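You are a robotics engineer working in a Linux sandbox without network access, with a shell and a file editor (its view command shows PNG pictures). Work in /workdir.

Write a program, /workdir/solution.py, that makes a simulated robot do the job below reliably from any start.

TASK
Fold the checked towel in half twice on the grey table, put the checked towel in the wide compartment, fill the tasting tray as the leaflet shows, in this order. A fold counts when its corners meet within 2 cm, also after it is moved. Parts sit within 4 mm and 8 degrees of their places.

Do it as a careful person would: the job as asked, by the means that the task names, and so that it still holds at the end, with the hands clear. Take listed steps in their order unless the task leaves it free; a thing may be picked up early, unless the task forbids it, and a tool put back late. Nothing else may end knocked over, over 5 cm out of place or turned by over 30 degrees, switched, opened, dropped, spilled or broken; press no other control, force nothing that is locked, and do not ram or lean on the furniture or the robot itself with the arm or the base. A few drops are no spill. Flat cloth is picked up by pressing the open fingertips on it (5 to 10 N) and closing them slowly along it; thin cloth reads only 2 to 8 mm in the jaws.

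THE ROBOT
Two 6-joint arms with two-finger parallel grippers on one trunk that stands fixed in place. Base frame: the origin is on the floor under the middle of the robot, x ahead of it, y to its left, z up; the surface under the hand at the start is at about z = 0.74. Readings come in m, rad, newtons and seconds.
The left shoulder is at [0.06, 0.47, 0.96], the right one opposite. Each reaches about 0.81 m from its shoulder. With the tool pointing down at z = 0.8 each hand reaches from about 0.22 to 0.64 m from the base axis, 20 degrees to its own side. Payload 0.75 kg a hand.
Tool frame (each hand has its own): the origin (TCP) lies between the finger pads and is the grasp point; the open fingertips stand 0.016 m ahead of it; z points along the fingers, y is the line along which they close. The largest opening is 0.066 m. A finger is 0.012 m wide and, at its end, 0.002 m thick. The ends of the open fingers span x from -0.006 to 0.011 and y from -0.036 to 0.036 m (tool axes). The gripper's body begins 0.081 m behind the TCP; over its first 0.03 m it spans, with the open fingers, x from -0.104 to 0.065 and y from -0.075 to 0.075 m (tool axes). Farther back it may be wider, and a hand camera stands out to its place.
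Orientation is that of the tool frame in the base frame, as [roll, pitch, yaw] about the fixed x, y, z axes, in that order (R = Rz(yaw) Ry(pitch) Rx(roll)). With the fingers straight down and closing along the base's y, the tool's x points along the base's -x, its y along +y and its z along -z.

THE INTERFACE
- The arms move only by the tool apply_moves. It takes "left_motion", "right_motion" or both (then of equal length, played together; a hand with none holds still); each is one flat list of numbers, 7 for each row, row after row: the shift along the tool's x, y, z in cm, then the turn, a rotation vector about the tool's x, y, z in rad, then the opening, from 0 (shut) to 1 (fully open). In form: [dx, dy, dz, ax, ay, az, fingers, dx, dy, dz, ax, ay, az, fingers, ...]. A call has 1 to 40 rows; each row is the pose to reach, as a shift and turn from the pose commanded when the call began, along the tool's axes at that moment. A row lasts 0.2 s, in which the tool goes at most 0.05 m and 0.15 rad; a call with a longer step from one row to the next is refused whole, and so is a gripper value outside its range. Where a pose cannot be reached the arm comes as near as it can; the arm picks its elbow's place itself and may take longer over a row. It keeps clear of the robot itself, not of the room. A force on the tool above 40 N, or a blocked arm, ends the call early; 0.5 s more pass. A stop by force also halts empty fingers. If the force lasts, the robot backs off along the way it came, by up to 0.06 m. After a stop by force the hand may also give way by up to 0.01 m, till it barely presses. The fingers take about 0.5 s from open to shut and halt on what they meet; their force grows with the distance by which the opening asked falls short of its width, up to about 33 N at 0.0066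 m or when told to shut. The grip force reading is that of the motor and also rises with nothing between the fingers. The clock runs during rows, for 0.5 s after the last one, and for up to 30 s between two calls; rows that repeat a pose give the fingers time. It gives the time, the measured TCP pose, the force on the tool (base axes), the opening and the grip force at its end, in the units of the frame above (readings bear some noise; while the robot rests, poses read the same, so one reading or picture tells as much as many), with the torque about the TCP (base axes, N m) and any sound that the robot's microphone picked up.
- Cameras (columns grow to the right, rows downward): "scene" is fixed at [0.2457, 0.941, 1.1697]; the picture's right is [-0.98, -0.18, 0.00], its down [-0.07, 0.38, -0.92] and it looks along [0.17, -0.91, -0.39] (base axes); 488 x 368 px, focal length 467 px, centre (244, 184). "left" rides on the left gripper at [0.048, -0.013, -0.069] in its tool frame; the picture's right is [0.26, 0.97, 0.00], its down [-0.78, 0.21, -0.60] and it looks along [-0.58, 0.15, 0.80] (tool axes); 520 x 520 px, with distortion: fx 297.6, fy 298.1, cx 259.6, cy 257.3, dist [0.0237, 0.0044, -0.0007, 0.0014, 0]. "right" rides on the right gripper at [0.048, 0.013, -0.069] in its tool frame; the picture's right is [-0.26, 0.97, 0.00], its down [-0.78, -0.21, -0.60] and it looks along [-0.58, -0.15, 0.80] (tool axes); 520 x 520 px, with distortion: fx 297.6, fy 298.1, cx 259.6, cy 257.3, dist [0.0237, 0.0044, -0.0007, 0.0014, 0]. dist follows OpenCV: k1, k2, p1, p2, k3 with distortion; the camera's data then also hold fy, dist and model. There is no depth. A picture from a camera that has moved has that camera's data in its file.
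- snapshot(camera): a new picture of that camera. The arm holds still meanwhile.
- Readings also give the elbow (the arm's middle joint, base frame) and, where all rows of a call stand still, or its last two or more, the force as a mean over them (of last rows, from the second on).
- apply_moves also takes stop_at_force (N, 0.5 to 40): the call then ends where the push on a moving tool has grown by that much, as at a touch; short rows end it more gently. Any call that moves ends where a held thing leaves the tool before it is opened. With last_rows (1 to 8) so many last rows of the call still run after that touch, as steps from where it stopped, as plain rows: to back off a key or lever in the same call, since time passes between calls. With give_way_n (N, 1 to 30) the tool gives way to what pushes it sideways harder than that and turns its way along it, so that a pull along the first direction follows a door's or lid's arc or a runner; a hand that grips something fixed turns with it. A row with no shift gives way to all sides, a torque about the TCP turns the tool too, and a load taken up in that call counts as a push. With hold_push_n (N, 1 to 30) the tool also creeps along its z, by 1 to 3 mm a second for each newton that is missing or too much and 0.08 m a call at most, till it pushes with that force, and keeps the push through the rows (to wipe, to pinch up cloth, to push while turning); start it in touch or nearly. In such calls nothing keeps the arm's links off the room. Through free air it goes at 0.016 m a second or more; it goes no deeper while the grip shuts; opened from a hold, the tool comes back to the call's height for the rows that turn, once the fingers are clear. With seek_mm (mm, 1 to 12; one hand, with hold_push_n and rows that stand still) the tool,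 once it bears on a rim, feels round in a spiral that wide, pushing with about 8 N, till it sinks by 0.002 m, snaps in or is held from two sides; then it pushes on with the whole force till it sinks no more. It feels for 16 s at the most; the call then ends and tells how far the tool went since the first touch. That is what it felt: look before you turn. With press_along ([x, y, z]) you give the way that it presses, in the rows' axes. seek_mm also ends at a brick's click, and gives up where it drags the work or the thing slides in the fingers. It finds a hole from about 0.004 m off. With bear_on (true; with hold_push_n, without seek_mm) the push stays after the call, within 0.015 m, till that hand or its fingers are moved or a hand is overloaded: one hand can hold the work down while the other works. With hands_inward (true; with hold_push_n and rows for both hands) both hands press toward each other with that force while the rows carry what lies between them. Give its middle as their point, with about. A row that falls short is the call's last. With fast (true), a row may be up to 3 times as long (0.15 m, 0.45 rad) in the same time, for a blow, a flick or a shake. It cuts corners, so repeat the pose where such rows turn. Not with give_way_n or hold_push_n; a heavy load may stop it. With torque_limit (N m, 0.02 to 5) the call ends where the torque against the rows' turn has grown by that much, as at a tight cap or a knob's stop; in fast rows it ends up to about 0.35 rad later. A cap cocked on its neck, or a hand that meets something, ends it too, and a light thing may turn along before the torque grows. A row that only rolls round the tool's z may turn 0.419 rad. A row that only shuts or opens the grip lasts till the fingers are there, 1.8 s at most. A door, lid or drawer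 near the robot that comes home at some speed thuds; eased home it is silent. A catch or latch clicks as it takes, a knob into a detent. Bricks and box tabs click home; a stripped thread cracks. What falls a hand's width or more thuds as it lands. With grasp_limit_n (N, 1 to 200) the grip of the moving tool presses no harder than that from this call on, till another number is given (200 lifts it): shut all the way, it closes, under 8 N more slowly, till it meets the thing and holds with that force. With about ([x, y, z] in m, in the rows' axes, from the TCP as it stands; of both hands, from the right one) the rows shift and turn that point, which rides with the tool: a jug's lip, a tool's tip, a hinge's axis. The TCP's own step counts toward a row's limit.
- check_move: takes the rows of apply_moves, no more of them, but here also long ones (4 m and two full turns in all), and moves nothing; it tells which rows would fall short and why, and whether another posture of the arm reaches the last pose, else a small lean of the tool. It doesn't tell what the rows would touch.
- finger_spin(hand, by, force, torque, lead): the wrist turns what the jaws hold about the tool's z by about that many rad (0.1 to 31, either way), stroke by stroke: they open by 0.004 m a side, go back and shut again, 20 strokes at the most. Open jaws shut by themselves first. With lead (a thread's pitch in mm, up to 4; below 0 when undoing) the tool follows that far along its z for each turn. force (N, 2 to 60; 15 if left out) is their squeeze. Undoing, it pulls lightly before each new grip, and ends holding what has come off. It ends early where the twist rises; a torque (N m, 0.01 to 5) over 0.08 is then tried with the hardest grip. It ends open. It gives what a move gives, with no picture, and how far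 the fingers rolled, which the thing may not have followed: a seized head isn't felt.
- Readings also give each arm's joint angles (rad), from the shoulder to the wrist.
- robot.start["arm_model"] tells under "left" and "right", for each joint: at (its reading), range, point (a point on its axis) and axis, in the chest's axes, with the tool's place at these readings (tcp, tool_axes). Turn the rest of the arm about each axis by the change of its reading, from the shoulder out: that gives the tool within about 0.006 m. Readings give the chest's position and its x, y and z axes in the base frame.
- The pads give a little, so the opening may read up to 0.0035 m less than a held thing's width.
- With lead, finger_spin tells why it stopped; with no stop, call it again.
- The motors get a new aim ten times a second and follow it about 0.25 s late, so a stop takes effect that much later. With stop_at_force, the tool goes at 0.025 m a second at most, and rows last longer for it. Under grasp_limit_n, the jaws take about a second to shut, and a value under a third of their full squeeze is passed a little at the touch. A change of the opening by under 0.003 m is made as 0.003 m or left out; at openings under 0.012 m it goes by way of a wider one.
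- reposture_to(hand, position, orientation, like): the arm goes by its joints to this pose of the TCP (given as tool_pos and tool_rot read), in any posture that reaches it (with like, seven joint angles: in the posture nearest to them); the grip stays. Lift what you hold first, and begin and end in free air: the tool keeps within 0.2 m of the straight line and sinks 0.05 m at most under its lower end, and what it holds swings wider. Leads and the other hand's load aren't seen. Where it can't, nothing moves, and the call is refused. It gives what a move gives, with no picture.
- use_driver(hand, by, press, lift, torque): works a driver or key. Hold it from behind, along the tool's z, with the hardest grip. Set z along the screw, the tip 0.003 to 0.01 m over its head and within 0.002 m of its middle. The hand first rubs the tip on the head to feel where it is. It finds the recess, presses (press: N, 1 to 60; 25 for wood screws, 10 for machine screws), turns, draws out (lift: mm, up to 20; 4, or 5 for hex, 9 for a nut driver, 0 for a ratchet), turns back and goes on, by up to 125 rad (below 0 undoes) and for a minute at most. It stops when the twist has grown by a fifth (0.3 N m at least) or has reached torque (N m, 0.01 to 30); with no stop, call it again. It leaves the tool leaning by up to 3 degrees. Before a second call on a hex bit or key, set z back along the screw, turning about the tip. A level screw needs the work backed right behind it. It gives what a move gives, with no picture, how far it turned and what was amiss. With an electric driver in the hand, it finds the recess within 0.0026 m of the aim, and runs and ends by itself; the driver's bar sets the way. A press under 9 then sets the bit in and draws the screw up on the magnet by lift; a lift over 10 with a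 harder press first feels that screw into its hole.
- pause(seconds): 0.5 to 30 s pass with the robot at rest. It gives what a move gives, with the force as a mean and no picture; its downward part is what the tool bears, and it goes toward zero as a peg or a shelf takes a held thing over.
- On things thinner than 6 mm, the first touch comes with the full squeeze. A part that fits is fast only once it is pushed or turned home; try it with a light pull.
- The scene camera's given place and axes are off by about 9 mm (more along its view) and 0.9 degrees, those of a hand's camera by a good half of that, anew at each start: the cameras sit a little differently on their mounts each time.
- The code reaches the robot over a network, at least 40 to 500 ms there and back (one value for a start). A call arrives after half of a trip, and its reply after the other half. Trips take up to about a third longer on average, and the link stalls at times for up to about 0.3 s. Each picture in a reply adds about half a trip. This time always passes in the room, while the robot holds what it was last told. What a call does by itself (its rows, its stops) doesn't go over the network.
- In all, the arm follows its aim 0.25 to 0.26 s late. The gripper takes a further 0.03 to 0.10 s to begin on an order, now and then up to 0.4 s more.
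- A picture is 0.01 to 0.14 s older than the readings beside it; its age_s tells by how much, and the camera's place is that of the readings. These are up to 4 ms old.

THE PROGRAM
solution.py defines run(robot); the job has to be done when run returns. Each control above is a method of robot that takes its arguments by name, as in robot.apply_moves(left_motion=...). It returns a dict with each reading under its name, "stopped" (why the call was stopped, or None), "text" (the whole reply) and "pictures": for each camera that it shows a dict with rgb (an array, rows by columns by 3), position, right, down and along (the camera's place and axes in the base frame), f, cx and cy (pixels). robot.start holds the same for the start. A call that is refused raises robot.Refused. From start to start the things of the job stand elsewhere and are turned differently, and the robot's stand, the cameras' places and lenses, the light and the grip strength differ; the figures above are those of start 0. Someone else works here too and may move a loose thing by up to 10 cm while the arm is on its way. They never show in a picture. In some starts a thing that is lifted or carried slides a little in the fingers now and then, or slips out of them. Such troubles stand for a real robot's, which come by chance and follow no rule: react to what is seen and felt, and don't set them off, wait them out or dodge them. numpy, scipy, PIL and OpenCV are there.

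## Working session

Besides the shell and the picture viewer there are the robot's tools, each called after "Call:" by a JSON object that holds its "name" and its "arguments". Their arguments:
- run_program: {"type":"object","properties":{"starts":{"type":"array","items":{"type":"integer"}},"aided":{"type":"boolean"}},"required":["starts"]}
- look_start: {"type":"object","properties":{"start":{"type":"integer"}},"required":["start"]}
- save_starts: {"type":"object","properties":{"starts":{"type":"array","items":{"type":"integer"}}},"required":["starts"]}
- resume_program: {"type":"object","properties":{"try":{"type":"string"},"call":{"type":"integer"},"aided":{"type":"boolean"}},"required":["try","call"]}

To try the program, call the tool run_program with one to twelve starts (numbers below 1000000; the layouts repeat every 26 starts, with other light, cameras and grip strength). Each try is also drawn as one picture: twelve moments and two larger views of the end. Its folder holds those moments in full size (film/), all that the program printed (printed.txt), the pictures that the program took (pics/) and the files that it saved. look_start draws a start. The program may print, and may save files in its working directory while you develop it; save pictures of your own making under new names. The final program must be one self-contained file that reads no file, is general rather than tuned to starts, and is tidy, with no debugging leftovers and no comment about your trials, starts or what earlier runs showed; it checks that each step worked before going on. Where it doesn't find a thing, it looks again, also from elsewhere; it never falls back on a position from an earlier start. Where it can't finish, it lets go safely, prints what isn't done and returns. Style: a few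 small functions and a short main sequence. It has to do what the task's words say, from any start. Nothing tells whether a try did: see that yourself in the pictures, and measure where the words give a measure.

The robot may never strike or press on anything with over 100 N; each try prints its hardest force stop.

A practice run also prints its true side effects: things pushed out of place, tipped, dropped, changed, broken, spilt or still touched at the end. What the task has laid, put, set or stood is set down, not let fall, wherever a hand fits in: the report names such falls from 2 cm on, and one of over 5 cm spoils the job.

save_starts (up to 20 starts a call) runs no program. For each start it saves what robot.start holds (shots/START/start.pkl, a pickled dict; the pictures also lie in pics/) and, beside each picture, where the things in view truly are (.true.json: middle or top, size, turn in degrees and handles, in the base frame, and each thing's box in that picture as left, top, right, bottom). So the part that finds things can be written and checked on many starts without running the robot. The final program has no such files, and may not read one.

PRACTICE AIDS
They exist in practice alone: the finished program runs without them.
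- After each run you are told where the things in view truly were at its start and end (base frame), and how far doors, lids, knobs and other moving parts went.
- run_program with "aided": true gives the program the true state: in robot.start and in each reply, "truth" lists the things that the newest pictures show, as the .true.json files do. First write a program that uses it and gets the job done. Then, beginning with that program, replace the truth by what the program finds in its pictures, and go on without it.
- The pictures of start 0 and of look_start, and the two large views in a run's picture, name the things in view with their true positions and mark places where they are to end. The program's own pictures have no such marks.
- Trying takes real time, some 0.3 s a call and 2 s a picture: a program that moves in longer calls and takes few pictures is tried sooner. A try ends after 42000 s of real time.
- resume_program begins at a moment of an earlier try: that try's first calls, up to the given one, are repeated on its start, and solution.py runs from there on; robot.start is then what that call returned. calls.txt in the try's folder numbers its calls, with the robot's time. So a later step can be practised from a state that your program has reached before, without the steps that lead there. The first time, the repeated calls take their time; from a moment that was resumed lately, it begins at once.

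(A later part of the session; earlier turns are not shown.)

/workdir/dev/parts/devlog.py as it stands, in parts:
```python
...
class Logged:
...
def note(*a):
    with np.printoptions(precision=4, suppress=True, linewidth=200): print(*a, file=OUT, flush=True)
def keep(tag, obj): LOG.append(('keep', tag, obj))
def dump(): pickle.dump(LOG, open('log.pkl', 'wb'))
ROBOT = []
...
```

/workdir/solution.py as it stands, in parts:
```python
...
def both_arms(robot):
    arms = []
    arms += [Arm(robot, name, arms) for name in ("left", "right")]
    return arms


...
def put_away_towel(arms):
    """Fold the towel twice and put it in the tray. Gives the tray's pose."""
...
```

View /workdir/dev/m.png

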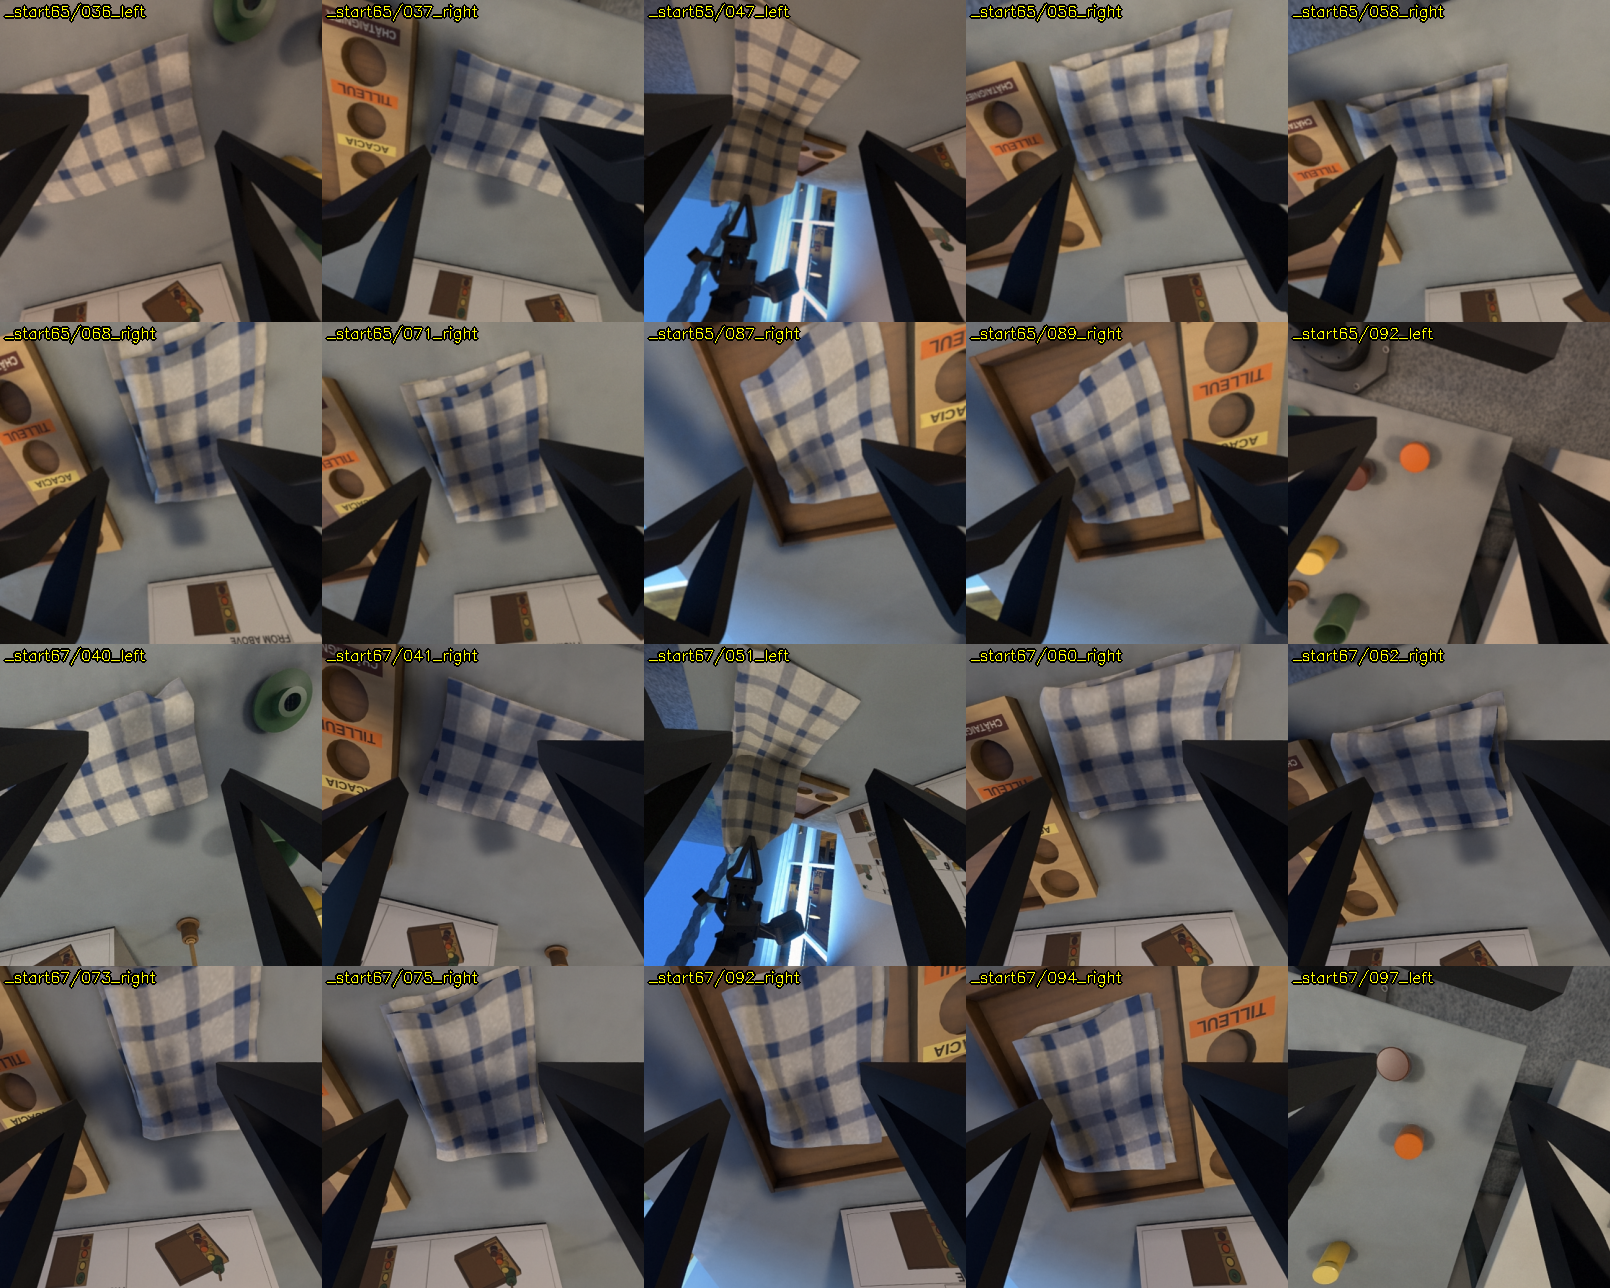

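```bash
cd /workdir/dev && cat build.sh; ls parts; cat parts/exp38.py; cat parts/devcloth.py; cat fl.py; cat sp.py
```

```text
#!/bin/bash
# usage: build.sh exp.py  -> dev build ; parts p*.py in order
cd /workdir/dev/parts; cat $(ls p[0-9]*.py | LC_ALL=C sort) devlog.py ids.py "$@" > /workdir/solution.py; python3 -m py_compile /workdir/solution.py
cat $(ls p[0-9]*.py | LC_ALL=C sort) > /workdir/dev/lib.py
base0.py
cloth0.py
cloth1.py
cloth2.py
cloth3.py
cloth4.py
cloth5.py
cloth6.py
devcloth.py
devlog.py
exp1.py
exp10.py
exp11.py
exp12.py
exp13.py
exp14.py
exp15.py
exp16.py
exp2.py
exp21.py
exp22.py
exp23.py
exp24.py
exp25.py
exp26.py
exp27.py
exp28.py
exp3.py
exp30.py
exp31.py
exp32.py
exp34.py
exp35.py
exp36.py
exp37.py
exp38.py
exp4.py
exp5.py
exp6.py
exp7.py
exp8.py
exp9.py
ids.py
p0_head.py
p1_arm.py
p1b_play.py
p2_view.py
p3_towel.py
p4_survey.py
p5_checks.py
p5b_cloth.py
p5c_fold.py
p6_parts.py
p7_tray.py
p8_hands.py
p9_fill.py
p9z_run.py
state.py
VARS = {s: dict(AT_FOLD=((.0027, .0035), (.0018, .003))[k % 2]) for k, s in enumerate((1, 6, 8, 10, 11, 12, 13, 15, 17, 19, 22, 23))}
def run(robot):
    sid = start_id(robot); robot = Logged(robot); ROBOT[:] = [robot]
    globals().update(VARS.get(sid, {})); note(sid, VARS.get(sid)); keep('V', VARS.get(sid, {}))
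    try:
        put_away_towel(both_arms(robot))
    except Exception as e:
        import traceback; note(traceback.format_exc()[-300:])
    finally:
        dump()
parts_trace = trace
def trace(tag, *a):
    r = ROBOT[0]; corners = lambda: np.array(r.thing('checked towel')['own_corners'])
    if not r.truth and tag in ('calib', 'see'): return note('  ', tag, *([] if tag == 'calib' else np.round(a, 3)))
    if tag == 'calib':
        keep('calib', {x.name: (x.offsets, x.remount) for x in a[0]})
        r.gauge = np.mean(a[1](np.array([0,.3,.3+.4j,.4j])) - flat(corners())); keep('gauge', r.gauge); note('gauge', np.round(r.gauge, 4))
    elif tag == 'see':
        k, c, way, q = a; keep('see', a); note('  see', k, np.round(1000*(c - r.gauge - flat(corners())[k])), round(degrees(way)), round(float(q), 2))
    elif tag in ('fold1', 'top', 'down', 'fold2', 'twisted', 'probe', 'laid', 'lift', 'over', 'in', 'end', 'shed', 'combed') and not (tag in ('down', 'over', 'in') and len(a) == 2):
        r.snapshot(camera='scene')
        if not r.truth: return keep(tag, 0), note(tag, r.n)
        c = corners(); keep(tag, c); t = r.thing('checked towel')
        note(tag, r.last['time'], 'n', r.n, *map(mm, a), 'top', t['top_z'], 'open', t['lies_open'], 'gaps |', (c*1000).astype(int).tolist())
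    else: parts_trace(tag, *a)
"""first flip pinch of each try"""
import sys,glob,pickle,re,numpy as np
from lib import *
class R:
    def __init__(s,st): s.start=st
T=[]
def rows(run):
  for d in sorted(glob.glob(f'../runs/{run}_start*'),key=lambda d:int(d.split('start')[1])):
    log=pickle.load(open(d+'/log.pkl','rb')); arms=both_arms(R(log[0][1])); right=arms[1]; K={}; seq=[]; wt=0; way=None
    for e in log[1:]:
        if e[0]=='keep':
            K.setdefault(e[1],e[2])
            if e[1]=='calib': right.offsets,right.remount=e[2]['right']
            if e[1]=='top' and not wt: wt=right.width
            if e[1]=='see' and way is None: way=e[2][2]
            continue
        if 'right_tool_pos' in e[2]: right.read(e[2])
        if 'fold1' in K and 'top' not in K and e[0]=='apply_moves': seq.append((e,right.tool.copy(),right.width,right.force.copy()))
    ks=[k for k,q in enumerate(seq) if q[0][1].get('hold_push_n')]
    if not ks: continue
    k=ks[0]; m=next((j for j in range(k+1,len(seq)) if seq[j][2]<.013),k+1)
    F=lambda q:place(q[1],[TIP+[0,q[2]/2,0],TIP-[0,q[2]/2,0]]); z=lambda q:1e3*(F(q)[:,2].min()-TABLE)
    g=K['gauge']; c=flat(K['fold1'])+g; inner=max(F(seq[k]),key=lambda p:p[1]); i=lambda n:1e3*(flat(inner)-c[n])/way
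    h=re.search(r'hang \d+ \[(\S+), (\S+)\] (\S+) (\S+)',open(d+'/out.txt').read()); r=K.get('shed',K.get('fold2')); tip=1e3*(place(seq[m][1],TIP)-inner)
    s='%s %2s %2dN ov %4.1f %4.1f in %4.1f %4.1f | Fz %4.1f %4.1f rise %3.1f d %3.0f %3.0f w %.1f'%(run,d.split('start')[1],seq[k][0][1]['hold_push_n'],i(1).imag,i(0).imag,-i(1).real,-i(0).real,seq[k][3][2],seq[m][3][2],z(seq[m])-z(seq[k]),tip[0],tip[1],1e3*seq[m][2])
    if len(ks)>1 or r is None: s+=' again'
    else: s+=' %.1f v %2.0f [%3.0f] %d,%d %d,%d %d,%d'%(1e3*wt,float(h[2]),1e3*max(norm(a-b) for a in r for b in r),*(1e3*(flat(r)[[0,1,3]]-flat(r)[2])).view(float))
    T.append((' '.join(f'{k[:3]}{v}' for k,v in K.get('V',{}).items() if v and k[0]=='f'),-i(0).real,s+' '+''.join((q[0][2]['stopped'] or '')[:4] for q in seq[k:m+1])))
for run in sys.argv[1:]: rows(run)
for v,_,s in sorted(T): print(v,s)
"""spine table, by variant"""
import sys,glob,pickle,numpy as np
from lib import *
class R:
    def __init__(s,st): s.start=st
T=[]
for run in sys.argv[1:]:
  for d in sorted(glob.glob(f'../runs/{run}_start*'),key=lambda d:int(d.split('start')[1])):
    log=pickle.load(open(d+'/log.pkl','rb')); arms=both_arms(R(log[0][1])); right=arms[1]; K={}; seq=[]; W={}; P={}; Q={}
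    for e in log[1:]:
        if e[0]=='keep':
            K[e[1]]=e[2]; W[e[1]]=right.width; P[e[1]]=right.tip; Q[e[1]]=right.squeeze
            if e[1]=='calib': right.offsets,right.remount=e[2]['right']
            if e[1]=='twisted': seq=[]
            if e[1]=='see' and 'lift' not in K: way=e[2][2]
            continue
        if 'right_tool_pos' in e[2]: right.read(e[2])
        if 'twisted' in K and e[0]=='apply_moves' and 'lift' not in K: seq.append((e,right.tool.copy(),right.width,right.force.copy()))
    V=' '.join(f'{k[:3]}{v}' for k,v in K.get('V',{}).items() if v and k[0]!='f')
    if 'in' not in K: T.append((V,'%s %2s unfinished'%(run,d.split('start')[1]))); continue
    k=[k for k,q in enumerate(seq) if q[0][1].get('hold_push_n')][0]; g=K['gauge']; m=max(k+1,len(seq)-2)
    F=lambda q:place(q[1],[TIP+[0,q[2]/2,0],TIP-[0,q[2]/2,0]]); z=lambda q:1e3*(F(q)[:,2].min()-TABLE)
    c=flat(K['twisted'])+g; inner=flat(max(F(seq[k]),key=lambda p:p[1])); o=lambda p,i:1e3*(p-c[i])/way
    e=flat(K.get('end',K['in'])); sh=lambda i:1e3*((e[i]-e[2])-(c[i]-c[2])); tip=flat(place(seq[m][1],TIP)); gap=lambda e:1e3*max(norm(a-b) for a in e for b in e)
    T.append((V,'%s %2s ov %2.0f %2.0f | rise %4.1f Fz %2.0f %2.0f dy %3.0f | w %4.1f %4.1f %4.1f sq %2.0f | hem %3.0f %3.0f %3.0f| c0 %3.0f,%3.0f c1 %3.0f,%3.0f c3 %3.0f,%3.0f S %2.0f [%2.0f>%2.0f] %s'%(run,d.split('start')[1],o(inner,3).real+148,o(inner,0).real+145,z(seq[m])-z(seq[k]),seq[k][3][2],seq[m][3][2],1e3*(tip-inner).imag,1e3*seq[m][2],1e3*W['lift'],1e3*W['in'],Q['in'],*[1e3*((flat(K['in'])[i]+g).imag-P['in'][1]) for i in(3,2,0)],sh(0).real,sh(0).imag,sh(1).real,sh(1).imag,sh(3).real,sh(3).imag,max(abs(sh(a)-sh(b)) for a in range(4) for b in range(4)),gap(K['twisted']),gap(K.get('end',K['in'])),''.join((q[0][2]['stopped']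 or '')[:4] for q in seq[k:]))))
for v,s in sorted(T): print('%-18s'%v,s)
```

```bash
cd /workdir/dev && cat > parts/exp40.py <<'E'
def run(robot):
    robot = Logged(robot); ROBOT[:] = [robot]
    keep('V', {})
    try:
        put_away_towel(both_arms(robot))
    except Exception as e:
        import traceback; note(traceback.format_exc()[-300:])
    finally:
        dump()
E
cat parts/ids.py | head -20; ./build.sh devcloth.py exp40.py && echo built
```

```text
IDS = {0: [0.246, 0.941, 1.17], 1: [0.327, -0.906, 1.271], 2: [-0.005, 1.133, 1.133], 3: [0.135, -0.912, 1.114], 4: [0.132, -0.934, 1.073], 5: [0.235, -0.98, 1.276], 6: [-0.022, -1.181, 1.261], 7: [0.448, 1.196, 1.11], 8: [0.196, -0.935, 1.08], 9: [0.086, -0.871, 1.264], 10: [-0.019, 1.199, 1.3], 11: [-0.407, 1.441, 1.427], 12: [0.097, -1.222, 1.33], 13: [0.212, -0.912, 1.172], 14: [0.172, -1.256, 1.223], 15: [0.001, -1.182, 1.4], 16: [0.354, -0.973, 1.234], 17: [0.516, -0.958, 1.242], 18: [0.168, -1.317, 1.303], 19: [0.303, 0.948, 1.16], 20: [-0.041, 1.462, 1.26], 21: [0.185, 1.295, 1.147], 22: [0.298, -0.912, 1.23], 23: [0.319, -0.912, 1.289], 24: [0.179, 0.98, 1.201], 25: [-0.114, 1.168, 1.334], 26: [0.226, 0.921, 1.226], 27: [0.394, -1.277, 1.254], 28: [0.087, -0.877, 1.238], 29: [0.042, -0.851, 1.203], 30: [-0.49, -0.872, 1.44], 31: [-0.205, 0.948, 1.259], 32: [0.054, -0.846, 1.174], 33: [0.367, 1.205, 1.074], 34: [0.184, -0.913, 1.238], 35: [0.258, -0.938, 1.07], 36: [-0.012, 1.246, 1.109], 37: [-1.225, -1.295, 1.851], 38: [0.048, -0.891, 1.123], 39: [0.094, -1.271, 1.157]}
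def start_id(robot):
    p=np.array(robot.start['pictures']['scene']['position'])
    return min(IDS,key=lambda k:np.linalg.norm(p-IDS[k]))
built
```

Call:
{"name": "run_program", "arguments": {"starts": [65,67,54,56,26,27,28,29,30,31,32,33], "aided": true}}

```text
start 65: the program ran to its end; ended at 138 s after 84 calls; force stops 0; side effects: none; picture: runs/040_start65/film.png
truly, at the start (base frame, m): checked towel middle [0.456, 0.018, 0.741], its own corners [[0.299, -0.188, 0.741], [0.6, -0.189, 0.741], [0.606, 0.214, 0.741], [0.305, 0.215, 0.742]], 100% lying open; grey table top [0.635, -0.05, 0.74], turned -90.0 degrees; wide compartment top [0.46, -0.396, 0.748], turned -90.0 degrees; honey pot middle [0.667, 0.388, 0.77], turned -155.0 degrees; honey dipper middle [0.64, 0.294, 0.803], turned -81.0 degrees; pot lid middle [0.325, 0.292, 0.753], turned 178.0 degrees; pale honey jar middle [0.531, 0.342, 0.765], turned -159.0 degrees; amber honey jar middle [0.325, 0.473, 0.765], turned 145.0 degrees; dark honey jar middle [0.371, 0.39, 0.765], turned -33.0 degrees; dipper stand middle [0.64, 0.294, 0.755], turned -81.0 degrees; tasting tray middle [0.46, -0.355, 0.755], turned -90.0 degrees
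truly, at the end (base frame, m): checked towel middle [0.462, -0.39, 0.756], its own corners [[0.391, -0.305, 0.754], [0.391, -0.298, 0.751], [0.388, -0.301, 0.75], [0.395, -0.302, 0.749]], 25% lying open; grey table top [0.635, -0.05, 0.74], turned -90.0 degrees; wide compartment top [0.46, -0.396, 0.748], turned -90.0 degrees; honey pot middle [0.667, 0.388, 0.77], turned -155.0 degrees; honey dipper middle [0.64, 0.294, 0.803], turned -81.0 degrees; pot lid middle [0.325, 0.292, 0.753], turned 178.0 degrees; pale honey jar middle [0.531, 0.342, 0.765], turned -159.0 degrees; amber honey jar middle [0.325, 0.473, 0.765], turned 145.0 degrees; dark honey jar middle [0.371, 0.39, 0.765], turned -33.0 degrees; tasting tray middle [0.46, -0.355, 0.755], turned -90.0 degrees; dipper stand middle [0.64, 0.294, 0.755], turned -81.0 degrees; tray leaflet middle [0.807, 0.014, 0.873], turned -89.0 degrees

start 67: the program ran to its end; ended at 161 s after 82 calls; force stops 0; side effects: none; picture: runs/040_start67/film.png
truly, at the start (base frame, m): checked towel middle [0.42, 0.031, 0.741], its own corners [[0.262, -0.174, 0.741], [0.563, -0.177, 0.741], [0.572, 0.226, 0.741], [0.27, 0.229, 0.742]], 100% lying open; grey table top [0.585, -0.05, 0.74], turned -90.0 degrees; wide compartment top [0.41, -0.396, 0.748], turned -90.0 degrees; honey pot middle [0.497, 0.292, 0.77], turned 97.0 degrees; honey dipper middle [0.697, 0.149, 0.803], turned -92.0 degrees; pot lid middle [0.33, 0.325, 0.753], turned -164.0 degrees; pale honey jar middle [0.675, 0.376, 0.765], turned 8.0 degrees; amber honey jar middle [0.401, 0.475, 0.765], turned -90.0 degrees; dark honey jar middle [0.289, 0.435, 0.765], turned 162.0 degrees; tasting tray middle [0.41, -0.355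, 0.755], turned -90.0 degrees; dipper stand middle [0.697, 0.149, 0.755], turned -92.0 degrees; tray leaflet middle [0.739, -0.207, 0.873], turned -92.0 degrees
truly, at the end (base frame, m): checked towel middle [0.401, -0.389, 0.756], its own corners [[0.311, -0.316, 0.754], [0.308, -0.313, 0.752], [0.304, -0.318, 0.75], [0.315, -0.313, 0.749]], 24% lying open; grey table top [0.585, -0.05, 0.74], turned -90.0 degrees; wide compartment top [0.41, -0.396, 0.748], turned -90.0 degrees; honey pot middle [0.497, 0.292, 0.77], turned 97.0 degrees; honey dipper middle [0.697, 0.149, 0.803], turned -92.0 degrees; pot lid middle [0.33, 0.325, 0.753], turned -164.0 degrees; pale honey jar middle [0.675, 0.376, 0.765], turned 8.0 degrees; amber honey jar middle [0.401, 0.475, 0.765], turned -90.0 degrees; dark honey jar middle [0.289, 0.435, 0.765], turned 162.0 degrees; tasting tray middle [0.41, -0.355, 0.755], turned -90.0 degrees; dipper stand middle [0.697, 0.149, 0.755], turned -92.0 degrees; tray leaflet middle [0.739, -0.207, 0.873], turned -92.0 degrees

start 54: the program ran to its end; ended at 151 s after 88 calls; force stops 0; side effects: none; picture: runs/040_start54/film.png
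truly, at the start (base frame, m): checked towel middle [0.42, 0.031, 0.741], its own corners [[0.262, -0.174, 0.741], [0.563, -0.177, 0.741], [0.572, 0.226, 0.741], [0.27, 0.229, 0.742]], 100% lying open; grey table top [0.585, -0.05, 0.74], turned -90.0 degrees; wide compartment top [0.41, -0.396, 0.748], turned -90.0 degrees; honey pot middle [0.365, 0.304, 0.77], turned -171.0 degrees; honey dipper middle [0.666, 0.231, 0.803], turned -117.0 degrees; pot lid middle [0.309, 0.447, 0.753], turned 61.0 degrees; pale honey jar middle [0.483, 0.307, 0.765], turned 149.0 degrees; amber honey jar middle [0.667, 0.34, 0.765], turned 56.0 degrees; dark honey jar middle [0.457, 0.492, 0.765], turned 52.0 degrees; tasting tray middle [0.41, -0.355, 0.755], turned -90.0 degrees; dipper stand middle [0.666, 0.231, 0.755], turned -117.0 degrees
truly, at the end (base frame, m): checked towel middle [0.405, -0.396, 0.754], its own corners [[0.318, -0.323, 0.754], [0.322, -0.311, 0.752], [0.313, -0.31, 0.75], [0.325, -0.31, 0.749]], 26% lying open; grey table top [0.585, -0.05, 0.74], turned -90.0 degrees; wide compartment top [0.41, -0.396, 0.748], turned -90.0 degrees; honey pot middle [0.365, 0.304, 0.77], turned -171.0 degrees; honey dipper middle [0.666, 0.231, 0.803], turned -117.0 degrees; pot lid middle [0.309, 0.447, 0.753], turned 61.0 degrees; pale honey jar middle [0.483, 0.307, 0.765], turned 149.0 degrees; dark honey jar middle [0.457, 0.492, 0.765], turned 52.0 degrees; tasting tray middle [0.41, -0.355, 0.755], turned -90.0 degrees; dipper stand middle [0.666, 0.231, 0.755], turned -117.0 degrees

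start 56: the program ran to its end; ended at 151 s after 82 calls; force stops 0; side effects: none; picture: runs/040_start56/film.png
truly, at the start (base frame, m): checked towel middle [0.462, 0.022, 0.741], its own corners [[0.3, -0.18, 0.741], [0.601, -0.188, 0.741], [0.617, 0.214, 0.741], [0.316, 0.222, 0.742]], 100% lying open; grey table top [0.585, -0.05, 0.74], turned -90.0 degrees; wide compartment top [0.41, -0.396, 0.748], turned -90.0 degrees; honey pot middle [0.474, 0.424, 0.77], turned -62.0 degrees; honey dipper middle [0.674, 0.143, 0.803], turned -103.0 degrees; pot lid middle [0.487, 0.31, 0.753], turned 34.0 degrees; pale honey jar middle [0.394, 0.391, 0.765], turned -95.0 degrees; amber honey jar middle [0.397, 0.304, 0.765], turned -113.0 degrees; dark honey jar middle [0.296, 0.408, 0.765], turned -2.0 degrees; dipper stand middle [0.674, 0.143, 0.755], turned -103.0 degrees
truly, at the end (base frame, m): checked towel middle [0.406, -0.392, 0.753], its own corners [[0.321, -0.309, 0.752], [0.312, -0.313, 0.75], [0.307, -0.321, 0.75], [0.312, -0.331, 0.749]], 27% lying open; grey table top [0.585, -0.05, 0.74], turned -90.0 degrees; wide compartment top [0.41, -0.396, 0.748], turned -90.0 degrees; honey pot middle [0.474, 0.424, 0.77], turned -62.0 degrees; pot lid middle [0.487, 0.31, 0.753], turned 34.0 degrees; pale honey jar middle [0.394, 0.391, 0.765], turned -95.0 degrees; amber honey jar middle [0.397, 0.304, 0.765], turned -113.0 degrees; dark honey jar middle [0.296, 0.408, 0.765], turned -2.0 degrees; tasting tray middle [0.41, -0.355, 0.755], turned -90.0 degrees; tray leaflet middle [0.728, -0.188, 0.873], turned -89.0 degrees

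start 26: the program ran to its end; ended at 148 s after 84 calls; force stops 0; side effects: none; picture: runs/040_start26/film.png
truly, at the start (base frame, m): checked towel middle [0.386, 0.019, 0.741], its own corners [[0.231, -0.188, 0.741], [0.532, -0.186, 0.741], [0.535, 0.216, 0.741], [0.233, 0.214, 0.742]], 100% lying open; grey table top [0.585, -0.05, 0.74], turned -90.0 degrees; wide compartment top [0.41, -0.396, 0.748], turned -90.0 degrees; honey pot middle [0.7, 0.238, 0.77], turned 88.0 degrees; honey dipper middle [0.509, 0.302, 0.803], turned -83.0 degrees; pot lid middle [0.434, 0.385, 0.753], turned 16.0 degrees; pale honey jar middle [0.325, 0.314, 0.765], turned 99.0 degrees; amber honey jar middle [0.415, 0.292, 0.765], turned 18.0 degrees; dark honey jar middle [0.494, 0.485, 0.765], turned 90.0 degrees; dipper stand middle [0.509, 0.302, 0.755], turned -83.0 degrees; tasting tray middle [0.41, -0.355, 0.755], turned -90.0 degrees
truly, at the end (base frame, m): checked towel middle [0.401, -0.397, 0.754], its own corners [[0.309, -0.327, 0.754], [0.309, -0.317, 0.751], [0.302, -0.327, 0.75], [0.308, -0.333, 0.749]], 26% lying open; grey table top [0.585, -0.05, 0.74], turned -90.0 degrees; wide compartment top [0.41, -0.396, 0.748], turned -90.0 degrees; honey pot middle [0.7, 0.238, 0.77], turned 88.0 degrees; honey dipper middle [0.509, 0.302, 0.803], turned -83.0 degrees; pot lid middle [0.434, 0.385, 0.753], turned 16.0 degrees; pale honey jar middle [0.325, 0.314, 0.765], turned 99.0 degrees; amber honey jar middle [0.415, 0.292, 0.765], turned 18.0 degrees; dark honey jar middle [0.494, 0.485, 0.765], turned 90.0 degrees; tasting tray middle [0.41, -0.355, 0.755], turned -90.0 degrees; dipper stand middle [0.509, 0.302, 0.755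], turned -83.0 degrees; tray leaflet middle [0.773, -0.062, 0.873], turned -103.0 degrees

start 27: the program ran to its end; ended at 137 s after 85 calls; force stops 0; side effects: none; picture: runs/040_start27/film.png
truly, at the start (base frame, m): checked towel middle [0.48, 0.02, 0.741], its own corners [[0.328, -0.19, 0.741], [0.629, -0.183, 0.741], [0.625, 0.22, 0.741], [0.324, 0.213, 0.742]], 100% lying open; grey table top [0.585, -0.05, 0.74], turned -90.0 degrees; wide compartment top [0.41, -0.396, 0.748], turned -90.0 degrees; honey pot middle [0.614, 0.449, 0.77], turned -18.0 degrees; honey dipper middle [0.644, 0.266, 0.803], turned -70.0 degrees; pot lid middle [0.452, 0.299, 0.753], turned -119.0 degrees; pale honey jar middle [0.333, 0.37, 0.765], turned 72.0 degrees; amber honey jar middle [0.756, 0.31, 0.765], turned 130.0 degrees; dark honey jar middle [0.284, 0.282, 0.765], turned 132.0 degrees; folded teal t-shirt middle [0.44, 1.047, 0.771], turned -89.0 degrees; folded teal t-shirt middle [0.431, 1.05, 0.75], turned -91.0 degrees; tasting tray middle [0.41, -0.355, 0.755], turned -90.0 degrees
truly, at the end (base frame, m): checked towel middle [0.405, -0.396, 0.755], its own corners [[0.311, -0.328, 0.754], [0.308, -0.32, 0.75], [0.307, -0.328, 0.749], [0.319, -0.325, 0.749]], 25% lying open; grey table top [0.585, -0.05, 0.74], turned -90.0 degrees; wide compartment top [0.41, -0.396, 0.748], turned -90.0 degrees; honey pot middle [0.614, 0.449, 0.77], turned -18.0 degrees; honey dipper middle [0.644, 0.266, 0.803], turned -70.0 degrees; pot lid middle [0.452, 0.299, 0.753], turned -119.0 degrees; pale honey jar middle [0.333, 0.37, 0.765], turned 72.0 degrees; amber honey jar middle [0.756, 0.31, 0.765], turned 130.0 degrees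; dark honey jar middle [0.284, 0.282, 0.765], turned 132.0 degrees; tasting tray middle [0.41, -0.355, 0.755], turned -90.0 degrees; dipper stand middle [0.644, 0.266, 0.755], turned -70.0 degrees

start 28: the program ran to its end; ended at 160 s after 84 calls; force stops 0; side effects: none; picture: runs/040_start28/film.png
truly, at the start (base frame, m): checked towel middle [0.42, 0.031, 0.741], its own corners [[0.262, -0.174, 0.741], [0.563, -0.177, 0.741], [0.572, 0.226, 0.741], [0.27, 0.229, 0.742]], 100% lying open; grey table top [0.585, -0.05, 0.74], turned -90.0 degrees; wide compartment top [0.41, -0.396, 0.748], turned -90.0 degrees; honey pot middle [0.365, 0.305, 0.77], turned -171.0 degrees; honey dipper middle [0.666, 0.232, 0.803], turned -117.0 degrees; pot lid middle [0.309, 0.447, 0.753], turned 61.0 degrees; pale honey jar middle [0.482, 0.307, 0.765], turned 149.0 degrees; amber honey jar middle [0.667, 0.341, 0.765], turned 56.0 degrees; dark honey jar middle [0.457, 0.492, 0.765], turned 52.0 degrees; dipper stand middle [0.666, 0.232, 0.755], turned -117.0 degrees; tasting tray middle [0.41, -0.355, 0.755], turned -90.0 degrees
truly, at the end (base frame, m): checked towel middle [0.402, -0.39, 0.756], its own corners [[0.311, -0.323, 0.754], [0.31, -0.314, 0.752], [0.306, -0.315, 0.75], [0.316, -0.308, 0.749]], 25% lying open; grey table top [0.585, -0.05, 0.74], turned -90.0 degrees; wide compartment top [0.41, -0.396, 0.748], turned -90.0 degrees; honey pot middle [0.365, 0.305, 0.77], turned -171.0 degrees; honey dipper middle [0.666, 0.232, 0.803], turned -117.0 degrees; pot lid middle [0.309, 0.447, 0.753], turned 61.0 degrees; pale honey jar middle [0.482, 0.307, 0.765], turned 149.0 degrees; amber honey jar middle [0.667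, 0.341, 0.765], turned 56.0 degrees; dark honey jar middle [0.457, 0.492, 0.765], turned 52.0 degrees; tasting tray middle [0.41, -0.355, 0.755], turned -90.0 degrees

start 29: the program ran to its end; ended at 144 s after 81 calls; force stops 0; side effects: none; picture: runs/040_start29/film.png
truly, at the start (base frame, m): checked towel middle [0.488, 0.018, 0.741], its own corners [[0.335, -0.191, 0.741], [0.637, -0.186, 0.741], [0.634, 0.217, 0.741], [0.333, 0.212, 0.742]], 100% lying open; grey table top [0.635, -0.05, 0.74], turned -90.0 degrees; wide compartment top [0.46, -0.396, 0.748], turned -90.0 degrees; honey pot middle [0.487, 0.45, 0.77], turned 77.0 degrees; honey dipper middle [0.536, 0.269, 0.803], turned -108.0 degrees; pot lid middle [0.631, 0.417, 0.753], turned 37.0 degrees; pale honey jar middle [0.763, 0.255, 0.765], turned -23.0 degrees; amber honey jar middle [0.444, 0.35, 0.765], turned -157.0 degrees; dark honey jar middle [0.79, 0.327, 0.765], turned 4.0 degrees; dipper stand middle [0.536, 0.269, 0.755], turned -108.0 degrees; tasting tray middle [0.46, -0.355, 0.755], turned -90.0 degrees
truly, at the end (base frame, m): checked towel middle [0.457, -0.392, 0.754], its own corners [[0.372, -0.315, 0.754], [0.37, -0.308, 0.751], [0.364, -0.313, 0.75], [0.371, -0.317, 0.749]], 26% lying open; grey table top [0.635, -0.05, 0.74], turned -90.0 degrees; wide compartment top [0.46, -0.396, 0.748], turned -90.0 degrees; honey pot middle [0.487, 0.45, 0.77], turned 77.0 degrees; honey dipper middle [0.536, 0.269, 0.803], turned -108.0 degrees; pot lid middle [0.631, 0.417, 0.753], turned 37.0 degrees; pale honey jar middle [0.763, 0.255, 0.765], turned -23.0 degrees; amber honey jar middle [0.444, 0.35, 0.765], turned -157.0 degrees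; dark honey jar middle [0.79, 0.327, 0.765], turned 4.0 degrees; tasting tray middle [0.46, -0.355, 0.755], turned -90.0 degrees; dipper stand middle [0.536, 0.269, 0.755], turned -108.0 degrees; tray leaflet middle [0.826, -0.064, 0.873], turned -93.0 degrees

start 30: the program ran to its end; ended at 135 s after 85 calls; force stops 0; side effects: none; picture: runs/040_start30/film.png
truly, at the start (base frame, m): checked towel middle [0.462, 0.022, 0.741], its own corners [[0.3, -0.18, 0.741], [0.601, -0.188, 0.741], [0.617, 0.214, 0.741], [0.316, 0.222, 0.742]], 100% lying open; grey table top [0.585, -0.05, 0.74], turned -90.0 degrees; wide compartment top [0.41, -0.396, 0.748], turned -90.0 degrees; honey pot middle [0.474, 0.424, 0.77], turned -62.0 degrees; honey dipper middle [0.674, 0.143, 0.803], turned -103.0 degrees; pot lid middle [0.487, 0.31, 0.753], turned 34.0 degrees; pale honey jar middle [0.394, 0.391, 0.765], turned -95.0 degrees; amber honey jar middle [0.397, 0.304, 0.765], turned -113.0 degrees; dark honey jar middle [0.296, 0.408, 0.765], turned -2.0 degrees; tasting tray middle [0.41, -0.355, 0.755], turned -90.0 degrees; dipper stand middle [0.674, 0.143, 0.755], turned -103.0 degrees; tray leaflet middle [0.728, -0.188, 0.873], turned -89.0 degrees
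truly, at the end (base frame, m): checked towel middle [0.414, -0.395, 0.755], its own corners [[0.31, -0.332, 0.752], [0.32, -0.318, 0.751], [0.32, -0.324, 0.749], [0.332, -0.321, 0.749]], 25% lying open; grey table top [0.585, -0.05, 0.74], turned -90.0 degrees; wide compartment top [0.41, -0.396, 0.748], turned -90.0 degrees; honey pot middle [0.474, 0.424, 0.77], turned -62.0 degrees; honey dipper middle [0.674, 0.143, 0.803], turned -103.0 degrees; pot lid middle [0.487, 0.31, 0.753], turned 34.0 degrees; pale honey jar middle [0.394, 0.391, 0.765], turned -95.0 degrees; amber honey jar middle [0.397, 0.304, 0.765], turned -113.0 degrees; dark honey jar middle [0.296, 0.408, 0.765], turned -2.0 degrees; tasting tray middle [0.41, -0.355, 0.755], turned -90.0 degrees; dipper stand middle [0.674, 0.143, 0.755], turned -103.0 degrees; tray leaflet middle [0.728, -0.188, 0.873], turned -89.0 degrees

start 31: the program ran to its end; ended at 143 s after 82 calls; force stops 0; side effects: none; picture: runs/040_start31/film.png
truly, at the start (base frame, m): checked towel middle [0.514, -0.023, 0.741], its own corners [[0.365, -0.235, 0.741], [0.666, -0.224, 0.741], [0.657, 0.178, 0.741], [0.356, 0.168, 0.742]], 100% lying open; grey table top [0.635, -0.1, 0.74], turned -90.0 degrees; wide compartment top [0.46, -0.446, 0.748], turned -90.0 degrees; honey pot middle [0.649, 0.358, 0.77], turned 107.0 degrees; honey dipper middle [0.721, 0.198, 0.803], turned -127.0 degrees; pot lid middle [0.458, 0.286, 0.753], turned 85.0 degrees; pale honey jar middle [0.402, 0.378, 0.765], turned -133.0 degrees; amber honey jar middle [0.536, 0.369, 0.765], turned -144.0 degrees; dark honey jar middle [0.325, 0.239, 0.765], turned 150.0 degrees; folded teal t-shirt middle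 [0.49, 0.997, 0.771], turned -89.0 degrees; folded teal t-shirt middle [0.482, 1.0, 0.75], turned -91.0 degrees; tasting tray middle [0.46, -0.405, 0.755], turned -90.0 degrees
truly, at the end (base frame, m): checked towel middle [0.453, -0.447, 0.754], its own corners [[0.365, -0.373, 0.754], [0.361, -0.365, 0.751], [0.358, -0.373, 0.751], [0.364, -0.377, 0.749]], 26% lying open; grey table top [0.635, -0.1, 0.74], turned -90.0 degrees; wide compartment top [0.46, -0.446, 0.748], turned -90.0 degrees; honey pot middle [0.649, 0.358, 0.77], turned 107.0 degrees; honey dipper middle [0.721, 0.198, 0.803], turned -127.0 degrees; pot lid middle [0.458, 0.286, 0.753], turned 85.0 degrees; pale honey jar middle [0.402, 0.378, 0.765], turned -133.0 degrees; amber honey jar middle [0.536, 0.369, 0.765], turned -144.0 degrees; dark honey jar middle [0.325, 0.239, 0.765], turned 150.0 degrees; tasting tray middle [0.46, -0.405, 0.755], turned -90.0 degrees; dipper stand middle [0.721, 0.198, 0.755], turned -127.0 degrees; tray leaflet middle [0.802, -0.264, 0.873], turned -85.0 degrees

start 32: the program ran to its end; ended at 157 s after 89 calls; force stops 0; side effects: none; picture: runs/040_start32/film.png
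truly, at the start (base frame, m): checked towel middle [0.556, 0.013, 0.741], its own corners [[0.4, -0.194, 0.741], [0.701, -0.193, 0.741], [0.706, 0.209, 0.741], [0.404, 0.209, 0.742]], 100% lying open; grey table top [0.685, -0.05, 0.74], turned -90.0 degrees; wide compartment top [0.51, -0.396, 0.748], turned -90.0 degrees; honey pot middle [0.712, 0.362, 0.77], turned -171.0 degrees; honey dipper middle [0.719, 0.259, 0.803], turned -101.0 degrees; pot lid middle [0.537, 0.307, 0.753], turned -68.0 degrees; pale honey jar middle [0.455, 0.451, 0.765], turned -21.0 degrees; amber honey jar middle [0.452, 0.299, 0.765], turned -83.0 degrees; dark honey jar middle [0.384, 0.385, 0.765], turned -101.0 degrees; tasting tray middle [0.51, -0.355, 0.755], turned -90.0 degrees; folded teal t-shirt middle [0.54, 1.047, 0.771], turned -89.0 degrees; folded teal t-shirt middle [0.532, 1.05, 0.75], turned -91.0 degrees
truly, at the end (base frame, m): checked towel middle [0.506, -0.394, 0.754], its own corners [[0.408, -0.328, 0.758], [0.414, -0.314, 0.75], [0.411, -0.322, 0.75], [0.423, -0.319, 0.749]], 25% lying open; grey table top [0.685, -0.05, 0.74], turned -90.0 degrees; wide compartment top [0.51, -0.396, 0.748], turned -90.0 degrees; honey pot middle [0.712, 0.362, 0.77], turned -171.0 degrees; honey dipper middle [0.719, 0.259, 0.803], turned -101.0 degrees; pot lid middle [0.537, 0.307, 0.753], turned -68.0 degrees; pale honey jar middle [0.455, 0.451, 0.765], turned -21.0 degrees; amber honey jar middle [0.452, 0.299, 0.765], turned -83.0 degrees; dark honey jar middle [0.384, 0.385, 0.765], turned -101.0 degrees; tasting tray middle [0.51, -0.355, 0.755], turned -90.0 degrees; dipper stand middle [0.719, 0.259, 0.755], turned -101.0 degrees; tray leaflet middle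 [0.866, -0.03, 0.873], turned -73.0 degrees

start 33: the program ran to its end; ended at 174 s after 83 calls; force stops 0; side effects: none; picture: runs/040_start33/film.png
truly, at the start (base frame, m): checked towel middle [0.385, 0.02, 0.741], its own corners [[0.222, -0.181, 0.741], [0.523, -0.191, 0.741], [0.541, 0.212, 0.741], [0.24, 0.221, 0.742]], 100% lying open; grey table top [0.585, -0.05, 0.74], turned -90.0 degrees; wide compartment top [0.41, -0.396, 0.748], turned -90.0 degrees; honey pot middle [0.682, 0.295, 0.77], turned -131.0 degrees; honey dipper middle [0.577, 0.282, 0.803], turned -73.0 degrees; pot lid middle [0.525, 0.464, 0.753], turned 140.0 degrees; pale honey jar middle [0.265, 0.456, 0.765], turned -29.0 degrees; amber honey jar middle [0.281, 0.349, 0.765], turned -156.0 degrees; dark honey jar middle [0.52, 0.371, 0.765], turned 172.0 degrees; tasting tray middle [0.41, -0.355, 0.755], turned -90.0 degrees; folded teal t-shirt middle [0.44, 1.047, 0.771], turned -89.0 degrees; folded teal t-shirt middle [0.431, 1.05, 0.75], turned -91.0 degrees
truly, at the end (base frame, m): checked towel middle [0.4, -0.398, 0.754], its own corners [[0.311, -0.326, 0.754], [0.316, -0.312, 0.752], [0.306, -0.319, 0.749], [0.316, -0.317, 0.749]], 26% lying open; grey table top [0.585, -0.05, 0.74], turned -90.0 degrees; wide compartment top [0.41, -0.396, 0.748], turned -90.0 degrees; honey pot middle [0.682, 0.295, 0.77], turned -131.0 degrees; honey dipper middle [0.577, 0.282, 0.803], turned -73.0 degrees; pot lid middle [0.525, 0.464, 0.753], turned 140.0 degrees; pale honey jar middle [0.265, 0.456, 0.765], turned -29.0 degrees; amber honey jar middle [0.281, 0.349, 0.765], turned -156.0 degrees; dark honey jar middle [0.52, 0.371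, 0.765], turned 172.0 degrees; tasting tray middle [0.41, -0.355, 0.755], turned -90.0 degrees; dipper stand middle [0.577, 0.282, 0.755], turned -73.0 degrees; tray leaflet middle [0.746, -0.069, 0.873], turned -106.0 degrees
```

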